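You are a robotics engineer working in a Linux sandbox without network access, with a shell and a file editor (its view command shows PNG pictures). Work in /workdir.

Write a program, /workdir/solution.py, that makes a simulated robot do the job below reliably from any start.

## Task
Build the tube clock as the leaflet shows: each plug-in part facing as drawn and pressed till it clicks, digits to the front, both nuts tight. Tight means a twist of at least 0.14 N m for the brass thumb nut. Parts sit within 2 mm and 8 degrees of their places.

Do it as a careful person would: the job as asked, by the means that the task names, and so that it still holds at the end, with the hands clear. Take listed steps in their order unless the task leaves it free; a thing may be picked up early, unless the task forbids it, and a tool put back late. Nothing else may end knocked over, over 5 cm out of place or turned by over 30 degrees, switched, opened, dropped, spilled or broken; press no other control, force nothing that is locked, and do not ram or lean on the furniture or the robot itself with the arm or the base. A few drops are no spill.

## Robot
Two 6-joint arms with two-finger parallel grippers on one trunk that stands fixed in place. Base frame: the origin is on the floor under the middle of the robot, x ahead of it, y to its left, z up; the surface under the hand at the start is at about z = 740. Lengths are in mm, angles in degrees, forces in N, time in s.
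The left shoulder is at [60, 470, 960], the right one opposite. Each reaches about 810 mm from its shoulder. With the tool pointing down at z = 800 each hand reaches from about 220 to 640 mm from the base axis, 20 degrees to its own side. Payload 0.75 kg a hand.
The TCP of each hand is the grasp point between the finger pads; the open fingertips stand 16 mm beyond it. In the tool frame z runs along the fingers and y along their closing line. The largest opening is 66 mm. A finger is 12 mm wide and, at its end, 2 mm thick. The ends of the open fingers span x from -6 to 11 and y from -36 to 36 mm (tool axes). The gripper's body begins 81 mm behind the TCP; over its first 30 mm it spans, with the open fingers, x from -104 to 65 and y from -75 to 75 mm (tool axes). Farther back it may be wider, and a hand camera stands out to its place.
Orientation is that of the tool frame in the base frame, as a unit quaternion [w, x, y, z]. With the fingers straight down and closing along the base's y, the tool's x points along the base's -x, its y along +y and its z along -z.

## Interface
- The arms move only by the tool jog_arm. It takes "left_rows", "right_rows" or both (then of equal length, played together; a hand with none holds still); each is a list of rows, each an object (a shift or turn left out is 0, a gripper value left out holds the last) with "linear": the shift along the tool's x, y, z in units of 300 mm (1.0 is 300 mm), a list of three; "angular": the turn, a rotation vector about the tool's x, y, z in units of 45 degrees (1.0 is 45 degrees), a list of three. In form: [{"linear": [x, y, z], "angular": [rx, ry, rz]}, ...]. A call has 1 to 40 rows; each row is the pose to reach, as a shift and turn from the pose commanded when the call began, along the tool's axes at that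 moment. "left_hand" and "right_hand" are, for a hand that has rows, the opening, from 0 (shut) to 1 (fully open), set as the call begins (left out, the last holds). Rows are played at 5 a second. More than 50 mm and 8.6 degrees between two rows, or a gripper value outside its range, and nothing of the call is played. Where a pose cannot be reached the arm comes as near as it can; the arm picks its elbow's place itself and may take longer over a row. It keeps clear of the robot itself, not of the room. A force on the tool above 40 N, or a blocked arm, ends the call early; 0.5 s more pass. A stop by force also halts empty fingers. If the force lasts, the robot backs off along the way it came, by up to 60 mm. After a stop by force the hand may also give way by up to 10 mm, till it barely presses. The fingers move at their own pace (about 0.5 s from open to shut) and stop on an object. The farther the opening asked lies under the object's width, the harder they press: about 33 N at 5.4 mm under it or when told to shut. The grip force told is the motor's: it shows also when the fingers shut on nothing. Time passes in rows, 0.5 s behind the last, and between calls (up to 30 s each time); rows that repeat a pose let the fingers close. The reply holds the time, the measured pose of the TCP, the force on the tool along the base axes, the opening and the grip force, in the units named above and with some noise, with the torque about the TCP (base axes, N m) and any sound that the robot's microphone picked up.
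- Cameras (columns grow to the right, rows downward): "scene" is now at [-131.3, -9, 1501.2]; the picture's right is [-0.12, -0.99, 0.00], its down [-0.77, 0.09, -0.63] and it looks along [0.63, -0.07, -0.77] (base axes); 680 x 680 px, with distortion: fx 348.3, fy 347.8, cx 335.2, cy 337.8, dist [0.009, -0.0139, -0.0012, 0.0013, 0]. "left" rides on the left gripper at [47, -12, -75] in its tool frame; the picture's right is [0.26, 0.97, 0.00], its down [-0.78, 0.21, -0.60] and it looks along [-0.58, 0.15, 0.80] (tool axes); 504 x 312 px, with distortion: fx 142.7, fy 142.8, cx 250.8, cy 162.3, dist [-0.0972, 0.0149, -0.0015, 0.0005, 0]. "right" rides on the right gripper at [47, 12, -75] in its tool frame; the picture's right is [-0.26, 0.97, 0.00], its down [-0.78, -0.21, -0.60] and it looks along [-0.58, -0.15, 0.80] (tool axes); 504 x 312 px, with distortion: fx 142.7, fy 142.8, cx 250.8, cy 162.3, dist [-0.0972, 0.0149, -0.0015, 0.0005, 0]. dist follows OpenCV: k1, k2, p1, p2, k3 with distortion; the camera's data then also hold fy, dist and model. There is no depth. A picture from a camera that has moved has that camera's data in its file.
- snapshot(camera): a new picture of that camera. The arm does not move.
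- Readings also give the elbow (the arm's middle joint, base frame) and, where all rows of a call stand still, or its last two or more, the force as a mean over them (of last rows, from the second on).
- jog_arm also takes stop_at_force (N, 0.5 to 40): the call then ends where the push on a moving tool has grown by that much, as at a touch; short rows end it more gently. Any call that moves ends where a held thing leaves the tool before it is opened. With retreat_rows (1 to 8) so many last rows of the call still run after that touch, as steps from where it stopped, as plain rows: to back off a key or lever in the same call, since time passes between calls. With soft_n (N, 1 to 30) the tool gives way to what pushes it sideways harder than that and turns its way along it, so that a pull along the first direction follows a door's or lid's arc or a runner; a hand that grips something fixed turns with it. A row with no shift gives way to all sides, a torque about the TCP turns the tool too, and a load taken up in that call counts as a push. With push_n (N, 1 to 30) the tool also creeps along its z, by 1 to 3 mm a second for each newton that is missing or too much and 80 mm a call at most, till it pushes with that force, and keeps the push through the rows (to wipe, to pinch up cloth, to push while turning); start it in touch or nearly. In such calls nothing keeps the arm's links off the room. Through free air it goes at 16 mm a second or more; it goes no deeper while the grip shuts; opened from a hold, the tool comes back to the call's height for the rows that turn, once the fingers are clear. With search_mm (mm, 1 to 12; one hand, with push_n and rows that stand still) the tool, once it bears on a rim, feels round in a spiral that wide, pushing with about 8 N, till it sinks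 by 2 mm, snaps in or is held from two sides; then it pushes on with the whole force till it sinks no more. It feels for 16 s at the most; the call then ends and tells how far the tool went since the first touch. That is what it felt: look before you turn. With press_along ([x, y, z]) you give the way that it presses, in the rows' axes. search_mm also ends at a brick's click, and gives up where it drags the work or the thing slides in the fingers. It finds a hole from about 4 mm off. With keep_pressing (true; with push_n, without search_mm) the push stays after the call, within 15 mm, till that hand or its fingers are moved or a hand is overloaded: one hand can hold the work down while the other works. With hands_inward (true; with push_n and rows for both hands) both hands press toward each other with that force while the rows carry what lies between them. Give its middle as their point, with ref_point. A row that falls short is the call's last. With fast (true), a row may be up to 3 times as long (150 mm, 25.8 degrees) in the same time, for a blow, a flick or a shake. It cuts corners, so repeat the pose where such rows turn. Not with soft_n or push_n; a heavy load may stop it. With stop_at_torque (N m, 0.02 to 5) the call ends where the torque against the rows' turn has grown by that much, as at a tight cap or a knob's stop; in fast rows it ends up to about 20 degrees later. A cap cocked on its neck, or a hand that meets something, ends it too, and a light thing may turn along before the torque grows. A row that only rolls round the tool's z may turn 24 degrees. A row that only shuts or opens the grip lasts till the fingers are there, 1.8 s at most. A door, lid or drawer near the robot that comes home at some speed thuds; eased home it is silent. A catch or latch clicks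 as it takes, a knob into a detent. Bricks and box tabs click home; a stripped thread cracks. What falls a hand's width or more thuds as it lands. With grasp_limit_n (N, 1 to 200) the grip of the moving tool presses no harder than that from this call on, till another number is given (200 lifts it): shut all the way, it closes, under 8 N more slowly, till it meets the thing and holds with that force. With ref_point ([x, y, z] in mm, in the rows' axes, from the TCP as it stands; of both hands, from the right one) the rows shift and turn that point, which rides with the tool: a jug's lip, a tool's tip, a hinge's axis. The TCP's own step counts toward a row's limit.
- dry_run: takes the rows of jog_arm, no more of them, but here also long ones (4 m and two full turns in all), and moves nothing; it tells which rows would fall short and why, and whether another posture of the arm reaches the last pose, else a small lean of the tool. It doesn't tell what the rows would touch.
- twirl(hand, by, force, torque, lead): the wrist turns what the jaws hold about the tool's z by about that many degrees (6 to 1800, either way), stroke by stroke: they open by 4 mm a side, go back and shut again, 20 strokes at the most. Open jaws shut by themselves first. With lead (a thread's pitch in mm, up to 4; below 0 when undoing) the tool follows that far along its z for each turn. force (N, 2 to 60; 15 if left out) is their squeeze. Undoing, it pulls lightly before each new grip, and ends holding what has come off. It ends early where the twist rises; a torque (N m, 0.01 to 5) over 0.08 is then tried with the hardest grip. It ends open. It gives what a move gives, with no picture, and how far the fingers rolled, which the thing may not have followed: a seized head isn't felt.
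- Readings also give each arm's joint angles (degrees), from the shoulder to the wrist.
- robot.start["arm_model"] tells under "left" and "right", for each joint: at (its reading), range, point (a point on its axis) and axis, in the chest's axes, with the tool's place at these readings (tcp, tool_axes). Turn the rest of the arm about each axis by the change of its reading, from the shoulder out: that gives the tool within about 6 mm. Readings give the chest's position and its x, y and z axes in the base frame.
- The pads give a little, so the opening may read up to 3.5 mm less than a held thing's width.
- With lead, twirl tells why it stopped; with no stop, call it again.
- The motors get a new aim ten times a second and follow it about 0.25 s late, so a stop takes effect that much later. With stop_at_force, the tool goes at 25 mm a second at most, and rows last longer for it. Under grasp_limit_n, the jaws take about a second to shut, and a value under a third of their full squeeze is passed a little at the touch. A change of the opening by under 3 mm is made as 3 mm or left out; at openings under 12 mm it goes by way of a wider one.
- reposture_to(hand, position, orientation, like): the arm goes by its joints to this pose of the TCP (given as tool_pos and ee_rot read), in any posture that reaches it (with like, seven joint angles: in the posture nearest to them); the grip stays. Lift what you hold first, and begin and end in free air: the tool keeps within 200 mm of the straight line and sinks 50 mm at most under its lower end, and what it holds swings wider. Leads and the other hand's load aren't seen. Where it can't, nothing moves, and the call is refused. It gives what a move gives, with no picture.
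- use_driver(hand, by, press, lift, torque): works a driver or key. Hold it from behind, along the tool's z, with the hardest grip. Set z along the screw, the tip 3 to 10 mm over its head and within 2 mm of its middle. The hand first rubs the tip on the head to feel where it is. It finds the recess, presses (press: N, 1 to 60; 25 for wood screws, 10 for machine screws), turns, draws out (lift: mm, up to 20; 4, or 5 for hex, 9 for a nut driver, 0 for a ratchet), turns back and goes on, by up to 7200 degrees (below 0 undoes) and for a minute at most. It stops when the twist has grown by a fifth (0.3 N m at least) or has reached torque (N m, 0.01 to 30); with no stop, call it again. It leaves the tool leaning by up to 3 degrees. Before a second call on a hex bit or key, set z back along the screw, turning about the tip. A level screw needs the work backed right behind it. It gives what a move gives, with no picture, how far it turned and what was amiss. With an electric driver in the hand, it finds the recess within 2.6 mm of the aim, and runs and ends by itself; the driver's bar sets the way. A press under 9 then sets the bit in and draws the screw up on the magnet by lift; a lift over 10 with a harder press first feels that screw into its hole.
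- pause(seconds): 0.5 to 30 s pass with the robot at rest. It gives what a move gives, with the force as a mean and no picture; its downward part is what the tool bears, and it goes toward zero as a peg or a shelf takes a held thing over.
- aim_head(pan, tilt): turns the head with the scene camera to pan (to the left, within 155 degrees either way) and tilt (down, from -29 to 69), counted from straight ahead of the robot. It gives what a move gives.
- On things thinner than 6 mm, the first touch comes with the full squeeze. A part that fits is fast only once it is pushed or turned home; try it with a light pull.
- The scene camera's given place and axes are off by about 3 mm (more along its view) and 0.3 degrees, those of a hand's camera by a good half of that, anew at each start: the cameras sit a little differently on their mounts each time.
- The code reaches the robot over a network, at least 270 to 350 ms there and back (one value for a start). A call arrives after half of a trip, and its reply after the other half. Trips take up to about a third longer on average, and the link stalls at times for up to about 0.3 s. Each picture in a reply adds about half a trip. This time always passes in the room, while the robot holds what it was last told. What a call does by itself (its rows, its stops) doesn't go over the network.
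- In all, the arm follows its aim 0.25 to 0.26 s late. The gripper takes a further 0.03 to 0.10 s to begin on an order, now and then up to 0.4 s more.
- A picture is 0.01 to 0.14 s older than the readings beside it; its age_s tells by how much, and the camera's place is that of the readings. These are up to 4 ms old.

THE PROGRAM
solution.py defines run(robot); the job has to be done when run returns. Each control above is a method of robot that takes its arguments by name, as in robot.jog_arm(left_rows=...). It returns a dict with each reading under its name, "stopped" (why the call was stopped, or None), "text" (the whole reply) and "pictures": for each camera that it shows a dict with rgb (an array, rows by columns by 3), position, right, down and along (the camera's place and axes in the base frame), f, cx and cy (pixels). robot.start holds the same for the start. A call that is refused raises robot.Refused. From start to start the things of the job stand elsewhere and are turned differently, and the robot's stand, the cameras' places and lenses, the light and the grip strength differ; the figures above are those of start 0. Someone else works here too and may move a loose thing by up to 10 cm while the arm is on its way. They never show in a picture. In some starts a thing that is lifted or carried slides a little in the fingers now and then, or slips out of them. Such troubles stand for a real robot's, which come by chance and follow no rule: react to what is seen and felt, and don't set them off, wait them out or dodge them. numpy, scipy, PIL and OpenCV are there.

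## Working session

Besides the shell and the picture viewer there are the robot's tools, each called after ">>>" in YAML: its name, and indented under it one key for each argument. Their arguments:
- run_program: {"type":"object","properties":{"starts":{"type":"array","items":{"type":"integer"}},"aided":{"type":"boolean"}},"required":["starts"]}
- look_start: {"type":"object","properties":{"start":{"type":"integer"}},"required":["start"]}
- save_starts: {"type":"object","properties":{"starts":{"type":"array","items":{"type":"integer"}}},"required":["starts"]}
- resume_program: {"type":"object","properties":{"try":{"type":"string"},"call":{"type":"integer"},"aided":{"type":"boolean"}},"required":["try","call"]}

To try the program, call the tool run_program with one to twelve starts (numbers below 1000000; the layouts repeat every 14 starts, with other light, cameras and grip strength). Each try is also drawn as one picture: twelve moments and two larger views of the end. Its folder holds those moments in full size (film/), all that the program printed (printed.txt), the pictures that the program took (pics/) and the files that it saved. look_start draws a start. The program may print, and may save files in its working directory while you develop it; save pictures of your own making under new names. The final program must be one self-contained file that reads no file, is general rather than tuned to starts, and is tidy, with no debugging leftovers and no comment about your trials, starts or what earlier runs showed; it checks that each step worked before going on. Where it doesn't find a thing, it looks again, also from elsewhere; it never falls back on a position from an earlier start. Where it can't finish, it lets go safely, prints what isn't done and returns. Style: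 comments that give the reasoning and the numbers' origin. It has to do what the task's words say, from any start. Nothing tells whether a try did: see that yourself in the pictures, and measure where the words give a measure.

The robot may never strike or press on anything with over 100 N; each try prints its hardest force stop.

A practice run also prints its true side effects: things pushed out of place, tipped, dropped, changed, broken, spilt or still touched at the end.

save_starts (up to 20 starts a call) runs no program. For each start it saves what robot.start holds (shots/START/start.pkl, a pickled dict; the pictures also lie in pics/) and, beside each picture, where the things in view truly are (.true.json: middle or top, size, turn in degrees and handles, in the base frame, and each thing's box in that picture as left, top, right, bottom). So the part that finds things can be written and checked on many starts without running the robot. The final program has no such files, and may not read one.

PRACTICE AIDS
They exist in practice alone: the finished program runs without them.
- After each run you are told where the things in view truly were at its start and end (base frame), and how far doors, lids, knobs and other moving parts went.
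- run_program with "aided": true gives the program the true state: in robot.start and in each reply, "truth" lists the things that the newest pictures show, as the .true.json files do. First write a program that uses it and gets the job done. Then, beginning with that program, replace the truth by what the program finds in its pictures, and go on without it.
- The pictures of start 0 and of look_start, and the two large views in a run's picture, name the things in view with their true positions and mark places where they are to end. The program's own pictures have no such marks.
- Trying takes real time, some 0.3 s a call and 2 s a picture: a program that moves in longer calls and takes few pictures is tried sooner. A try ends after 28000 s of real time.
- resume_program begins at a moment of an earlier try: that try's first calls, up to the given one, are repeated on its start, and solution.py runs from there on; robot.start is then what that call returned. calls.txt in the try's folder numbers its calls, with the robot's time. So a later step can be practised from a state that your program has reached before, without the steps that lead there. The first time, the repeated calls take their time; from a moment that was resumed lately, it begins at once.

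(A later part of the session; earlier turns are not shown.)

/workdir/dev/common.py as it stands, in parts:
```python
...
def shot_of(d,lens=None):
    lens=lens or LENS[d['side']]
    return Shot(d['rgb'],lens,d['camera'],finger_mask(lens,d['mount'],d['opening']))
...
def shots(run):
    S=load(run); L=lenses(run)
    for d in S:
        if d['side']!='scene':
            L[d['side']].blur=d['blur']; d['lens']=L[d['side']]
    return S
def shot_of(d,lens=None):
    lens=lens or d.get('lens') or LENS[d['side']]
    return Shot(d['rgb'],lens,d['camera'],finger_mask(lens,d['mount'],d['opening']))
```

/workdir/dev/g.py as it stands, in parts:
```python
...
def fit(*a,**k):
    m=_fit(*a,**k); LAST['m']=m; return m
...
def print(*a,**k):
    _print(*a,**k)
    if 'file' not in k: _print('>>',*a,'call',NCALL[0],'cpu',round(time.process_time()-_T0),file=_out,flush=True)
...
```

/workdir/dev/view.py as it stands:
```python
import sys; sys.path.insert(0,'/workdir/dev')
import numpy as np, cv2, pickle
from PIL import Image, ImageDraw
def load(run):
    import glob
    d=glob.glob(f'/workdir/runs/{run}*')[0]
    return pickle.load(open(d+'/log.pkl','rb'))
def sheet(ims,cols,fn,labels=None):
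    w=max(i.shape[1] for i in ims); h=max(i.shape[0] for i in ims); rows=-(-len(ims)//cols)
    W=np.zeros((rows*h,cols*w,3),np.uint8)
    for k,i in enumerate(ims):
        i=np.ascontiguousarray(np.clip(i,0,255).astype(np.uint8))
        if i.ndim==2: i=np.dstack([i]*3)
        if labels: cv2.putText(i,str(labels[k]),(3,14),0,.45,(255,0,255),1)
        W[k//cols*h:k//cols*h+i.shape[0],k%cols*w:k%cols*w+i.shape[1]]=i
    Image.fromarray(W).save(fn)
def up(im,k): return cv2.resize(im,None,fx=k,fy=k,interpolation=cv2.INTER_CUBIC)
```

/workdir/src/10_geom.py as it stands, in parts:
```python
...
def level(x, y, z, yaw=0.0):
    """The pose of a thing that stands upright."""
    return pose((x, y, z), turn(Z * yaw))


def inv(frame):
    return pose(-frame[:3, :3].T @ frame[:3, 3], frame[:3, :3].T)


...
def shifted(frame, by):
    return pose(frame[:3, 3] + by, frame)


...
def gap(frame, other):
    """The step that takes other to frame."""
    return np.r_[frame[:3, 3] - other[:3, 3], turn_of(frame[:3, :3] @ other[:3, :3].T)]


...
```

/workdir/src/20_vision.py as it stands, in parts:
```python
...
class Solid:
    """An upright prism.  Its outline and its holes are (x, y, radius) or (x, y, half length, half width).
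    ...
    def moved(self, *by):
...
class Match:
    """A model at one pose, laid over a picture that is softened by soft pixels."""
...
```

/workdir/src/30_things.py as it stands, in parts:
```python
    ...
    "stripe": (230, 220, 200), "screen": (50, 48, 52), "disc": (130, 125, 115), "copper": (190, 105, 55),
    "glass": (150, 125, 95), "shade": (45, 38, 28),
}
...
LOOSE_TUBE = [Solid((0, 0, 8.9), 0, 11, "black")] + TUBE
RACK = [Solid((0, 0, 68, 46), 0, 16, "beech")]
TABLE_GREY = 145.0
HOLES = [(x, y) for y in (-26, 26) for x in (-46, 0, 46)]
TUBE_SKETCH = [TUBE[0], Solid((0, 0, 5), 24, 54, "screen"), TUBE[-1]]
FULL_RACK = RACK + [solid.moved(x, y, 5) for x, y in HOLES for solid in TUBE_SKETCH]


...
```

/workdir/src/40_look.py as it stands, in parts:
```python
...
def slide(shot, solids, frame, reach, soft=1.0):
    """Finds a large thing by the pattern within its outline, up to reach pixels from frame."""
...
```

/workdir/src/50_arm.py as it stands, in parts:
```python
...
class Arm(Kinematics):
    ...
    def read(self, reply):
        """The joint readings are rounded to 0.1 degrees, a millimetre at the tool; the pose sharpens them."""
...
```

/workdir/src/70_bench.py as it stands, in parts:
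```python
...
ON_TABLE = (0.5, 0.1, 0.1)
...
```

```bash
cd /workdir; cat dev/ba3.py dev/ba4.py; ls runs; ls runs/031*; cat runs/031*/out.txt | tail -60
```

```text
from common import *
NAMES={'base':'clock base','plate':'gold cover plate','rack':'tube rack','chip':'controller chip','red module':'red power module','blue module':'blue timer module','buzzer':'round buzzer','sleeve':'black sleeve','nut':'brass thumb nut','tube':'digit tube'}
def collect(runs,off=(7,-1,0)):
    D=[]
    for run in runs:
      for i,d in enumerate(shots(run)):
        if d['side']=='scene' or d['tag'] not in('learn_arm','see_loose','face_tube') or not d['truth']: continue
        sh=shot_of(d)
        for t in d['truth']:
            name={v:k for k,v in NAMES.items()}.get(t['name'])
            if not name or t.get('tilt'): continue
            F=level(*t['centre'][:2],t['foot_top_z'][0],t['yaw'])
            if name=='base':
                if d['tag']!='learn_arm': continue
                m=fit(sh,BASE,slide(sh,BASE,d['base'],30,1.5)[1],(10,10,10,5,5,5),(3,1.5,.7,0),rounds=5)
            elif name in('rack','tube') or F[2,3]>753 or norm(F[:3,3]-sh.camera[:3,3])>260 or d['tag']=='learn_arm' or (name!='plate' and F[2,3]>741): continue
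            elif name=='plate': m=fit(sh,RESTING_PLATE,shifted(F,off),(6,6,6,3,3,3),(3,1.5,.7,0))
            else: m=fit(sh,KINDS[name].solids,shifted(F,off),(6,6,.5,.1,.1,.5),(3,1.5,.7,0))
            if m.score>.85 and m.shown>(.5 if name in('base','plate') else .95):
                D.append(dict(side=d['side'],name=name,key=(name,*t['centre'][:2]),F0=F,seen=inv(sh.camera)@m.frame,sure=m.sure,joints=d['joints'],mount=d['mount'],cam=sh.camera))
    return D
if __name__=='__main__':
    D=collect(['026','028','030']); pickle.dump(D,open('ba3.pkl','wb'))
    from collections import Counter; print(Counter((d['side'],d['key']) for d in D))
from common import *
from ba2 import torque
D=pickle.load(open(sys.argv[1],'rb'))
SHO={'left':(60,470,960),'right':(60,-470,960)}
size=dict(bz=1,bs=1,off=6,bend=6,foot=6,sag=6,link=3); pri=dict(bz=5,bs=.02,off=3,bend=np.r_[1,1,1,.2,.2,.2],foot=np.r_[3,3,3,1,1,1],sag=.5,link=2)
def run(side,use,only=None,loose=.35):
    V=[d for d in D if d['side']==side and (only is None or d['name']==only)]; K=Kinematics(SHO[side]); G=[torque(K,d['joints']) for d in V]; tags=sorted({d['key'] for d in V}); mount=V[-1]['mount']
    W=[]
    for d in V:
        C=np.linalg.inv(d['sure'])+np.diag([.3,.3,.3,.15,.15,.1])**2
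        if d['name'] not in('base','plate'):
            r=(d['cam']@d['seen'])[:3,3]-d['cam'][:3,3]; C=np.diag([.4,.4,.4,99,99,99])**2; C[:3,:3]+=np.outer(r,r)*.04**2
        W.append(np.linalg.inv(np.linalg.cholesky(C)))
    def unpack(x):
        o={};i=3*len(tags)
        for n in size:
            if n in use: o[n]=x[i:i+size[n]]*pri[n]; i+=size[n]
            else: o[n]=np.zeros(size[n])
        return o
    def res(x,raw=False):
        o=unpack(x); R=[]
        for d,g,w in zip(V,G,W):
            q=d['joints']; k=tags.index(d['key']); b=d['name']=='base'
            T=K.forward(q+o['off']+o['sag']*g)
            Ft=pose(K.shoulder); T=nudged(Ft,o['foot'])@inv(Ft)@T@pose(o['bend'][:3],turn(o['bend'][3:]))
            S=d['seen'].copy(); S[:3,3]*=1+o['bs'][0]*b
            e=gap(T@mount@S,nudged(d['F0'],np.r_[x[3*k:3*k+2]*loose,o['bz'][0]*b,0,0,x[3*k+2]*.35]))
            R.append(e if raw else w@e)
        return np.array(R) if raw else np.r_[np.concatenate(R),x]
    r=least_squares(res,np.zeros(3*len(tags)+sum(size[k] for k in use)),loss='soft_l1',f_scale=2,max_nfev=15); o=unpack(r.x); R=res(r.x,True)
    b=np.array([d['name']=='base' for d in V])
    print(side,use,'cost',round(r.cost),'base mean',R[b].mean(0),'sd',R[b].std(0)); print('    ',{k:o[k]*(100 if k=='bs' else 1) for k in use})
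if __name__=='__main__':
  for side in ('right','left'):
    for use in (['off','bend'],['off','bend','bz'],['off','bend','bz','bs'],['off','bend','bz','sag'],['off','bend','bz','foot']): run(side,use)
002_start3
003_start0
004_start3
005_start3
006_start3
006_start7
007_start3
008_start3
008_start9
009_start3
010_start3
011_start3
012_start3
013_start3
014_start3
015_start3
016_start3
017_start3
018_start3
019_start3
020_start3
021_start3
022_start3
023_start3
024_start3
025_start3
026_start0
027_start0
028_start0
029_start0
030_start0
031_start0
calls.txt
film
film.png
lenses.pkl
log.pkl
moves.pkl
out.txt
pics
printed.txt
solution.py
state549.pkl
state589.pkl
state636.pkl
state680.pkl
   T 0.14 spin -122.13 lag 1.99 F [-0.2 1.1 0.3] other T -0.06 [-0.7 -0.8 -0.5]
   T 0.21 spin -117.44 lag 2.3 F [1.5 -1.8 -0.3] other T -0.04 [-0.8 1.1 -0.8]
   T 0.26 spin -112.29 lag 2.15 F [0.6 -1.6 -0.8] other T -0.03 [-1.2 0.5 0.1]
   T 0.2 spin -107.31 lag 2.17 F [2.0 -1.1 -1.1] other T -0.01 [-0.9 -0.1 0.0]
   T 0.15 spin -102.09 lag 1.96 F [0.3 -0.7 -0.4] other T 0.01 [-1.2 0.5 0.6]
   T 0.09 spin -96.7 lag 1.56 F [0.8 -0.7 -0.7] other T 0.04 [0.4 0.3 0.6]
   T 0.09 spin -91.32 lag 1.18 F [0.4 0.7 0.4] other T 0.02 [-1.1 0.0 -0.1]
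   T 0.18 spin -87.02 lag 1.89 F [2.8 -3.7 -0.1] other T 0.01 [-0.5 0.7 -0.3]
>> nut: tight at 0.23 N m call 589 cpu 3
== tube call 589
  face #4 0.88 err [8.2 1.7 0.0] -1.5
  plan tube [567.2 171.7] -73.55 left lean 5 roll -0 w 19.0 to [290.6 62.7] leeway 11.58 36.85
   loose #5 tube 0.84 1.0 moved [-1.6 -0.9 -0.0] err [6.6 0.8 0.0] -1.5
   loose #6 tube 0.85 1.0 moved [-0.1 0.4 -0.0] err [6.4 1.2 0.0] -1.5
  took tube open 17.3 hold [8.8 -0.0 61.9] call 612
   held #7 0.75 moved [-0.7 0.3 -0.0 0.1 0.2 0.0] err [7.6 -1.6 -2.3] -0.9 tilt 1
   base #7 0.85 0.55 moved [-2.8 0.8 0.7 -0.7] err [6.4 -0.2 0.1] 0.1
   held #8 0.75 moved [0.7 -0.1 -0.0 0.0 0.1 -0.2] err [7.6 -1.2 -2.8] -0.9
   base #8 0.85 0.45 moved [0.5 0.1 -0.6 -0.0] err [6.9 -0.2 -0.4] 0.1
  lined [1.0 0.6 4.1 0.1 -0.1 -0.2]
   held #9 0.74 moved [0.8 -0.3 -0.0 -0.1 -0.1 0.0] err [7.2 -1.3 -2.6] -0.9 tilt 1
   base #9 0.83 0.44 moved [0.1 0.1 -0.2 -0.0] err [7.0 -0.0 -0.7] 0.1
  hole 36.6 [-0.9 0.8 18.6 0.3 0.0 0.0] err [7.2 -1.3 -2.6] -0.9 tilt 1
   held #10 0.59 moved [0.0 0.0 0.0 0.0 0.0 0.0] err [7.2 -1.3 -2.3] -0.8 tilt 1
   base #10 0.79 0.41 moved [-0.2 -0.3 -0.4 0.1] err [6.8 -0.3 -1.1] 0.2
  hole 21.84 [0.8 1.2 3.8 0.2 -0.0 -0.0] err [7.2 -1.3 -2.3] -0.8 tilt 1
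   press 8.0 F [0.2 -3.8 3.1] moved [-1.3 1.1 -3.2] z 18.7
   press 15.0 F [0.8 -1.2 14.4] moved [0.0 0.5 -1.3] z 17.3
   held #11 0.59 moved [0.0 0.0 0.0 0.0 0.0 0.0] err [7.0 -1.1 -2.5] -0.3 tilt 1
   base #11 0.72 0.39 moved [-0.3 0.1 -0.4 0.0] err [6.6 -0.3 -1.5] 0.2
   HEARD snap 631
   press 20.0 F [2.3 -3.2 21.5] moved [0.0 0.5 -1.3] z 16.8
   base #12 0.88 0.57 moved [0.0 0.1 1.7 -0.1] err [6.5 -1.1 0.3] 0.1
  mounted #12 tube 0.72 [-0.5 -1.2 2.2 0.0 -0.0 6.5] true err [7.0 -0.2 0.2] -0.9
>> tube: in place call 636 cpu 7
== tube call 636
  face #15 0.95 err [8.6 -0.3 0.0] 0.3
  plan tube [573.6 214.7] -110.72 left lean -0 roll -0 w 19.0 to [286.7 37.9] leeway 11.42 30.85
   loose #16 tube 0.81 1.0 moved [-2.9 0.7 -0.0] err [5.7 0.4 0.0] 0.3
   loose #17 tube 0.8 1.0 moved [0.2 -0.0 -0.0] err [5.8 0.4 0.0] 0.3
  took tube open 17.3 hold [3.7 -0.0 62.3] call 659
   held #18 0.8 moved [0.7 -0.0 -0.1 0.0 0.0 -0.0] err [6.6 -2.6 -2.5] 0.3
   base #18 0.83 0.6 moved [-0.2 0.2 -0.3 0.0] err [6.3 -1.0 0.0] 0.1
   held #19 0.58 moved [0.0 0.0 0.0 0.0 0.0 0.0] err [7.0 -2.3 -2.4] 0.3 tilt 1
   base #19 0.77 0.62 moved [0.5 0.2 -0.5 -0.0] err [6.7 -0.8 -0.4] 0.0
  lined [-0.6 -0.6 2.5 -0.0 0.1 0.0]
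   held #20 0.64 moved [0.4 -0.3 -0.3 -0.1 -0.4 -0.1] err [7.0 -1.1 -2.3] 0.1
   base #20 0.74 0.64 moved [0.1 -0.1 -0.0 -0.1] err [6.8 -0.8 -0.5] -0.0
  hole 36.06 [0.6 0.1 18.1 0.2 -0.6 0.2] err [7.0 -1.1 -2.3] 0.1
   held #21 0.61 moved [-2.9 -0.6 0.3 -0.3 0.1 -0.0] err [6.5 -3.7 -2.2] -0.0 tilt 1
   base #21 0.72 0.65 moved [-0.4 0.2 -0.2 -0.1] err [6.5 -0.6 -0.7] -0.1
  hole 21.98 [2.9 0.2 4.0 0.3 0.2 0.1] err [6.5 -3.7 -2.2] -0.0 tilt 1
   press 8.0 F [1.7 -2.2 2.7] moved [-0.8 0.9 -3.6] z 18.4
   HEARD snap 675
   press 15.0 F [0.4 -0.3 15.8] moved [0.1 0.9 -2.6] z 15.8
   base #22 0.81 0.74 moved [-0.2 -0.2 0.5 0.1] err [6.2 -0.9 -0.2] -0.0
  mounted #22 tube 0.58 [-0.2 -0.6 1.1 0.1 0.0 -3.6] true err [6.5 -0.9 -0.1] -0.0
>> tube: in place call 680 cpu 11
== tube call 680
  File "solution.py", line 1871, in build   File "solution.py", line 1778, in mount   File "solution.py", line 1589, in fetch   File "solution.py", line 1620, in face_tube   File "solution.py", line 1641, in see_rack sol.Trouble: the rack is not where it was
```

```bash
cd /workdir; ls runs/031*/pics | wc -l; tail -20 runs/031*/calls.txt; ls -la --time-style=full-iso runs/006* runs/008* | head -50; ls -la --time-style=full-iso runs/028* | head -30
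```

```text
48
665 1658.5 s jog_arm
666 1660.2 s jog_arm
667 1661.8 s jog_arm
668 1663.4 s jog_arm
669 1665.0 s jog_arm
670 1667.2 s jog_arm
671 1667.5 s snapshot
672 1670.5 s jog_arm
673 1670.8 s snapshot
674 1674.2 s jog_arm
675 1676.8 s jog_arm
676 1678.4 s jog_arm
677 1680.0 s jog_arm
678 1682.2 s jog_arm
679 1684.3 s jog_arm
680 1684.6 s snapshot
681 1686.6 s jog_arm
682 1690.6 s jog_arm
683 1692.5 s jog_arm
684 1692.8 s snapshot
runs/006_start3:
total 33328
drwxr-xr-x  4 agent agent     4096 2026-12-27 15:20:36.228760926 +0000 .
drwxr-xr-x 34 agent agent     4096 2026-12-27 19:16:29.736125308 +0000 ..
-rw-r--r--  1 agent agent     5229 1970-01-01 00:00:00.000000000 +0000 calls.txt
drwxr-xr-x  2 agent agent     4096 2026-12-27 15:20:36.196760927 +0000 film
-rw-r--r--  1 agent agent   976118 1970-01-01 00:00:00.000000000 +0000 film.png
-rw-r--r--  1 agent agent 33113053 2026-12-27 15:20:26.680761355 +0000 log.pkl
drwxr-xr-x  2 agent agent     4096 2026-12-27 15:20:26.596138312 +0000 pics
-rw-r--r--  1 agent agent        0 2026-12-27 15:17:29.809745031 +0000 printed.txt
-rw-r--r--  1 agent agent     5207 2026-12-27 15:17:29.527083043 +0000 solution.py

runs/006_start7:
total 780
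drwxr-xr-x  4 agent agent   4096 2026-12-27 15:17:49.864768397 +0000 .
drwxr-xr-x 34 agent agent   4096 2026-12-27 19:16:29.736125308 +0000 ..
-rw-r--r--  1 agent agent    349 1970-01-01 00:00:00.000000000 +0000 calls.txt
drwxr-xr-x  2 agent agent   4096 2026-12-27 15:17:49.856768398 +0000 film
-rw-r--r--  1 agent agent 762578 1970-01-01 00:00:00.000000000 +0000 film.png
drwxr-xr-x  2 agent agent   4096 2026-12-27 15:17:45.547075039 +0000 pics
-rw-r--r--  1 agent agent    441 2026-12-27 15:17:46.128768565 +0000 printed.txt
-rw-r--r--  1 agent agent   5207 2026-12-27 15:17:29.531606999 +0000 solution.py

runs/008_start3:
total 940
drwxr-xr-x  4 agent agent   4096 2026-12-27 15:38:12.340713497 +0000 .
drwxr-xr-x 34 agent agent   4096 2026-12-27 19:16:29.736125308 +0000 ..
-rw-r--r--  1 agent agent   1253 1970-01-01 00:00:00.000000000 +0000 calls.txt
drwxr-xr-x  2 agent agent   4096 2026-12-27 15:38:12.324713498 +0000 film
-rw-r--r--  1 agent agent 903240 1970-01-01 00:00:00.000000000 +0000 film.png
-rw-r--r--  1 agent agent   2308 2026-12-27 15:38:07.488713715 +0000 out.txt
drwxr-xr-x  2 agent agent   4096 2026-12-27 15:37:24.452715648 +0000 pics
-rw-r--r--  1 agent agent      0 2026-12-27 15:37:24.416715649 +0000 printed.txt
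-rw-r--r--  1 agent agent  29302 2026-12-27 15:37:24.125342969 +0000 solution.py

runs/008_start9:
total 932
drwxr-xr-x  4 agent agent   4096 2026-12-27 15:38:15.440713358 +0000 .
drwxr-xr-x 34 agent agent   4096 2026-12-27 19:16:29.736125308 +0000 ..
-rw-r--r--  1 agent agent   1254 1970-01-01 00:00:00.000000000 +0000 calls.txt
drwxr-xr-x  2 agent agent   4096 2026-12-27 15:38:15.428713358 +0000 film
-rw-r--r--  1 agent agent 894542 1970-01-01 00:00:00.000000000 +0000 film.png
-rw-r--r--  1 agent agent   2308 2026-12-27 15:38:10.716713570 +0000 out.txt
drwxr-xr-x  2 agent agent   4096 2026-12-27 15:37:24.444571666 +0000 pics
-rw-r--r--  1 agent agent      0 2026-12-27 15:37:24.400715650 +0000 printed.txt
-rw-r--r--  1 agent agent  29302 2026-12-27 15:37:24.115570135 +0000 solution.py
total 84928
drwxr-xr-x  4 agent agent     4096 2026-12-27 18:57:49.668175609 +0000 .
drwxr-xr-x 34 agent agent     4096 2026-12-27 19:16:29.736125308 +0000 ..
-rw-r--r--  1 agent agent     8510 1970-01-01 00:00:00.000000000 +0000 calls.txt
drwxr-xr-x  2 agent agent     4096 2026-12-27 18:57:49.632175610 +0000 film
-rw-r--r--  1 agent agent   877050 1970-01-01 00:00:00.000000000 +0000 film.png
-rw-r--r--  1 agent agent 43507536 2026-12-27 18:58:45.556173099 +0000 lenses.pkl
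-rw-r--r--  1 agent agent 30860134 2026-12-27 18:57:22.716176819 +0000 log.pkl
-rw-r--r--  1 agent agent    59281 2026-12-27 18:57:22.720996480 +0000 moves.pkl
-rw-r--r--  1 agent agent    12677 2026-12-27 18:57:22.700176820 +0000 out.txt
drwxr-xr-x  2 agent agent     4096 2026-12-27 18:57:20.853198513 +0000 pics
-rw-r--r--  1 agent agent      146 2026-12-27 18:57:22.700176820 +0000 printed.txt
-rw-r--r--  1 agent agent    99616 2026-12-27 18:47:46.669880828 +0000 solution.py
-rw-r--r--  1 agent agent  1276106 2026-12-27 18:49:28.685404920 +0000 state151.pkl
-rw-r--r--  1 agent agent  1276261 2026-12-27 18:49:58.523458562 +0000 state178.pkl
-rw-r--r--  1 agent agent  1276261 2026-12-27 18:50:32.846826465 +0000 state207.pkl
-rw-r--r--  1 agent agent  1276261 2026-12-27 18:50:59.311606385 +0000 state231.pkl
-rw-r--r--  1 agent agent  1276261 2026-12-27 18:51:42.426906624 +0000 state258.pkl
-rw-r--r--  1 agent agent  1276261 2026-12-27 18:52:20.656240791 +0000 state285.pkl
-rw-r--r--  1 agent agent  1276268 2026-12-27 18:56:45.396723625 +0000 state400.pkl
-rw-r--r--  1 agent agent  1276102 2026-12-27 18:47:47.892202634 +0000 state69.pkl
-rw-r--r--  1 agent agent  1276260 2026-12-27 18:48:14.076201458 +0000 state98.pkl
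```

```bash
cd /workdir; cat dev/show.py; cd dev; export OMP_NUM_THREADS=1; timeout 100 python show.py 031 2 1.5 2 4 15 23; ls /workdir/v
```

```text
from common import *
# usage: show.py run cols scale idx...   (crop round the fingertips; scale<=1.5 shows whole pictures)
S=load(sys.argv[1]); cols=int(sys.argv[2]); k=float(sys.argv[3]); idx=[int(i) for i in sys.argv[4:]] or [i for i in range(len(S)) if S[i]['side']!='scene']
ims=[]
for i in idx:
    d=S[i]
    if d['side']=='scene' or k<=1.5: ims.append(up(d['rgb'],k)); continue
    c=LENS[d['side']].pixels(carry(inv(d['mount']),np.array([4.,0,18])))
    w,h=170,130; x0,y0=int(c[0]-w/2),int(c[1]-h*.55)
    ims.append(up(d['rgb'][y0:y0+h,x0:x0+w],k))
sheet(ims,cols,'/workdir/v/a.png',[f"{i} {S[i]['tag']}" for i in idx])
a.png
b.png
buzzerr.png
c.png
chipc.png
moduleb.png
moduler.png
nutb.png
platep.png
sleeveb.png
```

View /workdir/v/a.png

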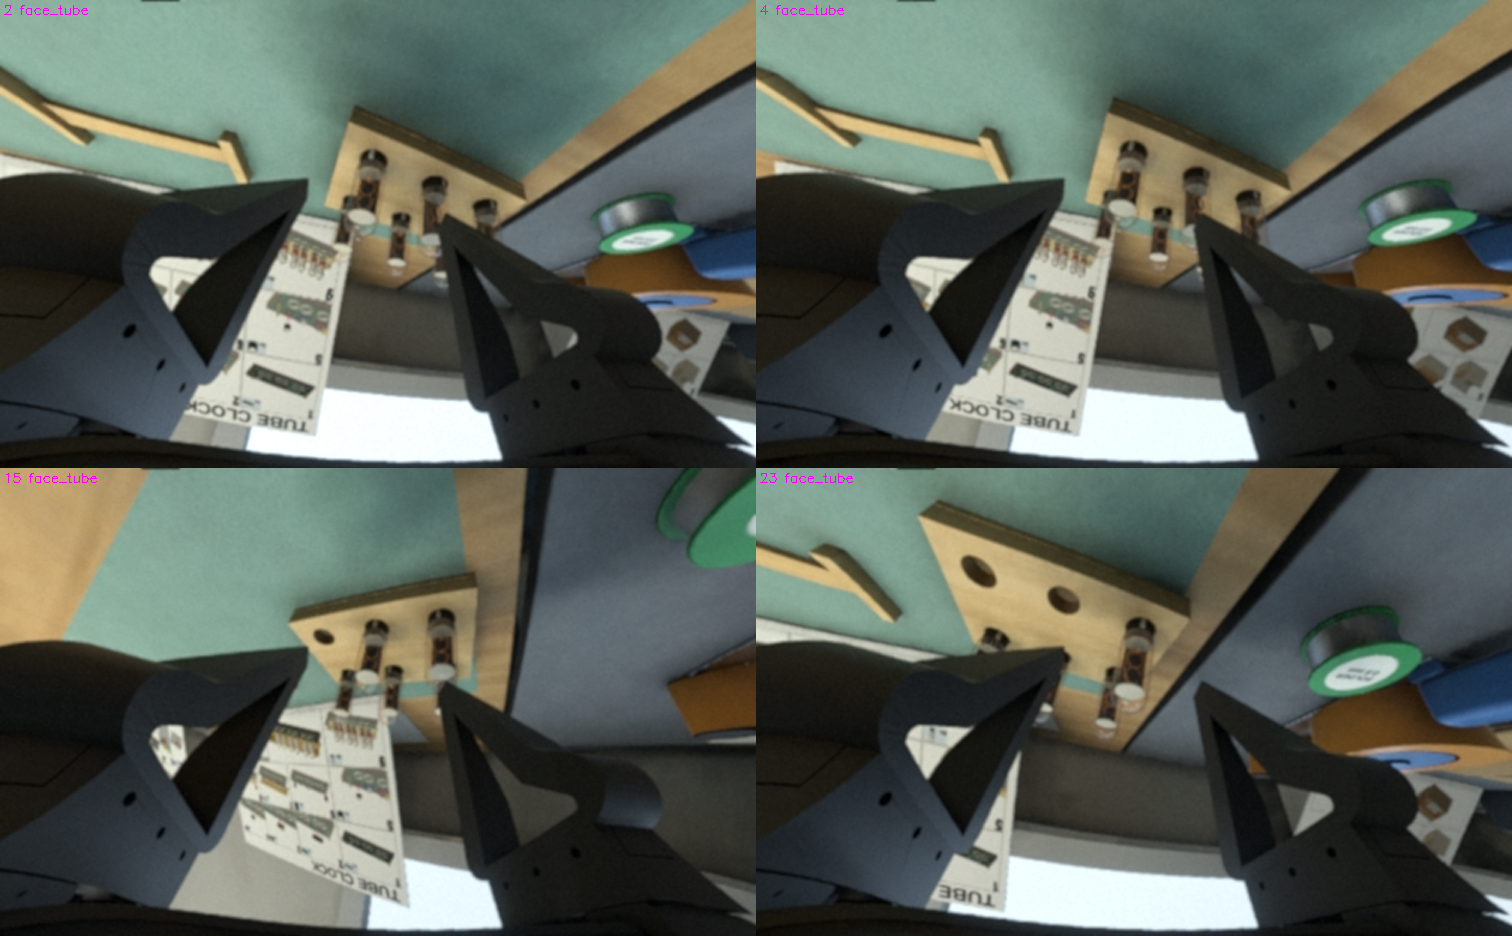

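```bash
df -h /workdir; du -sh /workdir/runs; free -m; nproc
```

```text
Filesystem      Size  Used Avail Use% Mounted on
/dev/vda        252G  2.7G   79G   4% /
1.3G	/workdir/runs
               total        used        free      shared  buff/cache   available
Mem:            3984         356        3403          13         445        3628
Swap:              0           0           0
2
```

```bash
cd /workdir; python - <<'E'
import re
p='src/30_things.py'; s=open(p).read()
s=s.replace('''RACK = [Solid((0, 0, 68, 46), 0, 16, "beech")]
TABLE_GREY = 145.0
HOLES = [(x, y) for y in (-26, 26) for x in (-46, 0, 46)]
''','''TABLE_GREY = 145.0
HOLES = [(x, y) for y in (-26, 26) for x in (-46, 0, 46)]
RACK = [Solid((0, 0, 68, 46), 5, 16, "beech", holes=[(x, y, 10) for x, y in HOLES], inner="bore"),
        Solid((0, 0, 68, 46), 0, 5, "bore", "beech")]
''').replace('"shade": (45, 38, 28),','"shade": (45, 38, 28), "bore": (120, 90, 55),')
open(p,'w').write(s)
E
cat > dev/r1.py <<'E'
from common import *
S=shots('031'); ims=[]
for i in (2,3,4,13,14,15,23):
    d=S[i]; sh=shot_of(d); T=d['truth']
    r=[t for t in T if t['name']=='tube rack'][0]; R=level(*r['centre'][:2],740,r['yaw'])
    tubes=[level(*t['centre'][:2],745) for t in T if t['name']=='digit tube' and t['foot_top_z'][0]<750]
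    for rad in (9.5,10,10.5):
        RK=[Solid((0, 0, 68, 46), 5, 16, "beech", holes=[(x, y, rad) for x, y in HOLES], inner="bore"),Solid((0, 0, 68, 46), 0, 5, "bore", "beech")]
        model=RK+[s.moved(*(inv(R)@t)[:3,3]) for t in tubes for s in TUBE_SKETCH]
        m=fit(sh,model,slide(sh,model,shifted(R,(7,0,0)),10,1.5)[1],(6,6,*ON_TABLE,3),(2,1,0))
        m2=fit(sh,model,m.frame,(6,6,6,3,3,3),(2,1,0))
        print(i,len(tubes),rad,round(m.score,2),gap(m.frame,R),round(m2.score,2),gap(m2.frame,R))
    m=Match(sh,model,m2.frame); ims+=[up(m.image,3),up(m.drawn,3)]
sheet(ims[-6:],2,'/workdir/v/a.png')
E
cd dev; timeout 200 python r1.py
```

```text
2 6 9.5 0.48 [10.01  2.93  1.01  0.   -0.01 -0.67] 0.75 [ 5.41  2.07  3.7   0.8  -0.46 -0.41]
2 6 10 0.45 [10.49  3.06  0.96  0.01 -0.01 -0.7 ] 0.75 [ 5.42  2.1   3.71  0.81 -0.47 -0.41]
2 6 10.5 0.36 [12.05  3.42  0.68  0.01 -0.01 -0.82] 0.75 [ 5.45  2.09  3.67  0.87 -0.46 -0.37]
3 6 9.5 0.48 [10.17  5.09  0.89  0.02 -0.   -0.68] 0.76 [ 5.96  1.61  3.29  0.48 -0.17 -0.34]
3 6 10 0.47 [10.72  5.56  0.75  0.02 -0.   -0.84] 0.75 [ 6.02  1.59  3.32  0.45 -0.18 -0.35]
3 6 10.5 0.45 [11.42  6.12  0.6   0.02 -0.   -0.75] 0.74 [ 6.05  1.63  3.28  0.46 -0.19 -0.32]
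4 6 9.5 0.44 [10.06  2.75  0.95  0.   -0.01 -0.84] 0.74 [ 5.51  1.94  3.7   0.78 -0.48 -0.48]
4 6 10 0.39 [10.71  2.94  0.86  0.01 -0.01 -0.93] 0.73 [ 5.61  1.94  3.63  0.76 -0.54 -0.47]
4 6 10.5 0.36 [11.25  3.07  0.79  0.01 -0.01 -0.81] 0.73 [ 5.64  1.9   3.59  0.75 -0.55 -0.44]
13 5 9.5 0.63 [ 8.64  1.07  0.98  0.02 -0.01 -0.94] 0.8 [ 6.01  1.6   2.91  0.75 -0.5   0.03]
13 5 10 0.57 [ 9.02  1.12  0.92  0.03 -0.01 -0.87] 0.78 [ 6.08  1.55  2.88  0.79 -0.54  0.05]
13 5 10.5 0.47 [ 9.5   1.15  0.87  0.02 -0.01 -0.64] 0.74 [ 6.14  1.51  2.85  0.83 -0.58  0.07]
14 5 9.5 0.69 [ 8.6   1.05  1.    0.03 -0.01 -0.79] 0.84 [ 6.04  1.61  2.96  0.82 -0.54  0.1 ]
14 5 10 0.64 [ 8.97  1.    0.92  0.02 -0.01 -0.86] 0.82 [ 6.06  1.59  2.94  0.85 -0.54  0.11]
14 5 10.5 0.57 [ 9.33  0.97  0.88  0.02 -0.01 -0.7 ] 0.79 [ 6.09  1.57  2.92  0.87 -0.57  0.14]
15 5 9.5 0.69 [ 8.37 -0.02  0.96  0.01 -0.02 -0.39] 0.8 [ 6.02  1.58  3.23  0.4  -0.78  0.02]
15 5 10 0.65 [ 8.7  -0.13  0.9   0.01 -0.02 -0.47] 0.79 [ 6.03  1.59  3.27  0.42 -0.81  0.03]
15 5 10.5 0.62 [ 8.91 -0.2   0.85  0.01 -0.02 -0.52] 0.77 [ 6.02  1.6   3.29  0.42 -0.82  0.03]
23 4 9.5 0.6 [ 7.48  0.44  1.16  0.02 -0.01 -0.46] 0.83 [ 5.32  1.77  2.99  0.42 -0.52  0.01]
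23 4 10 0.46 [ 8.03  0.46  1.07  0.02 -0.01 -0.42] 0.78 [ 5.3   1.91  3.05  0.41 -0.52 -0.01]
23 4 10.5 0.24 [ 8.86  0.53  0.96  0.01 -0.01 -0.29] 0.72 [ 5.29  1.99  3.09  0.38 -0.52 -0.03]
```

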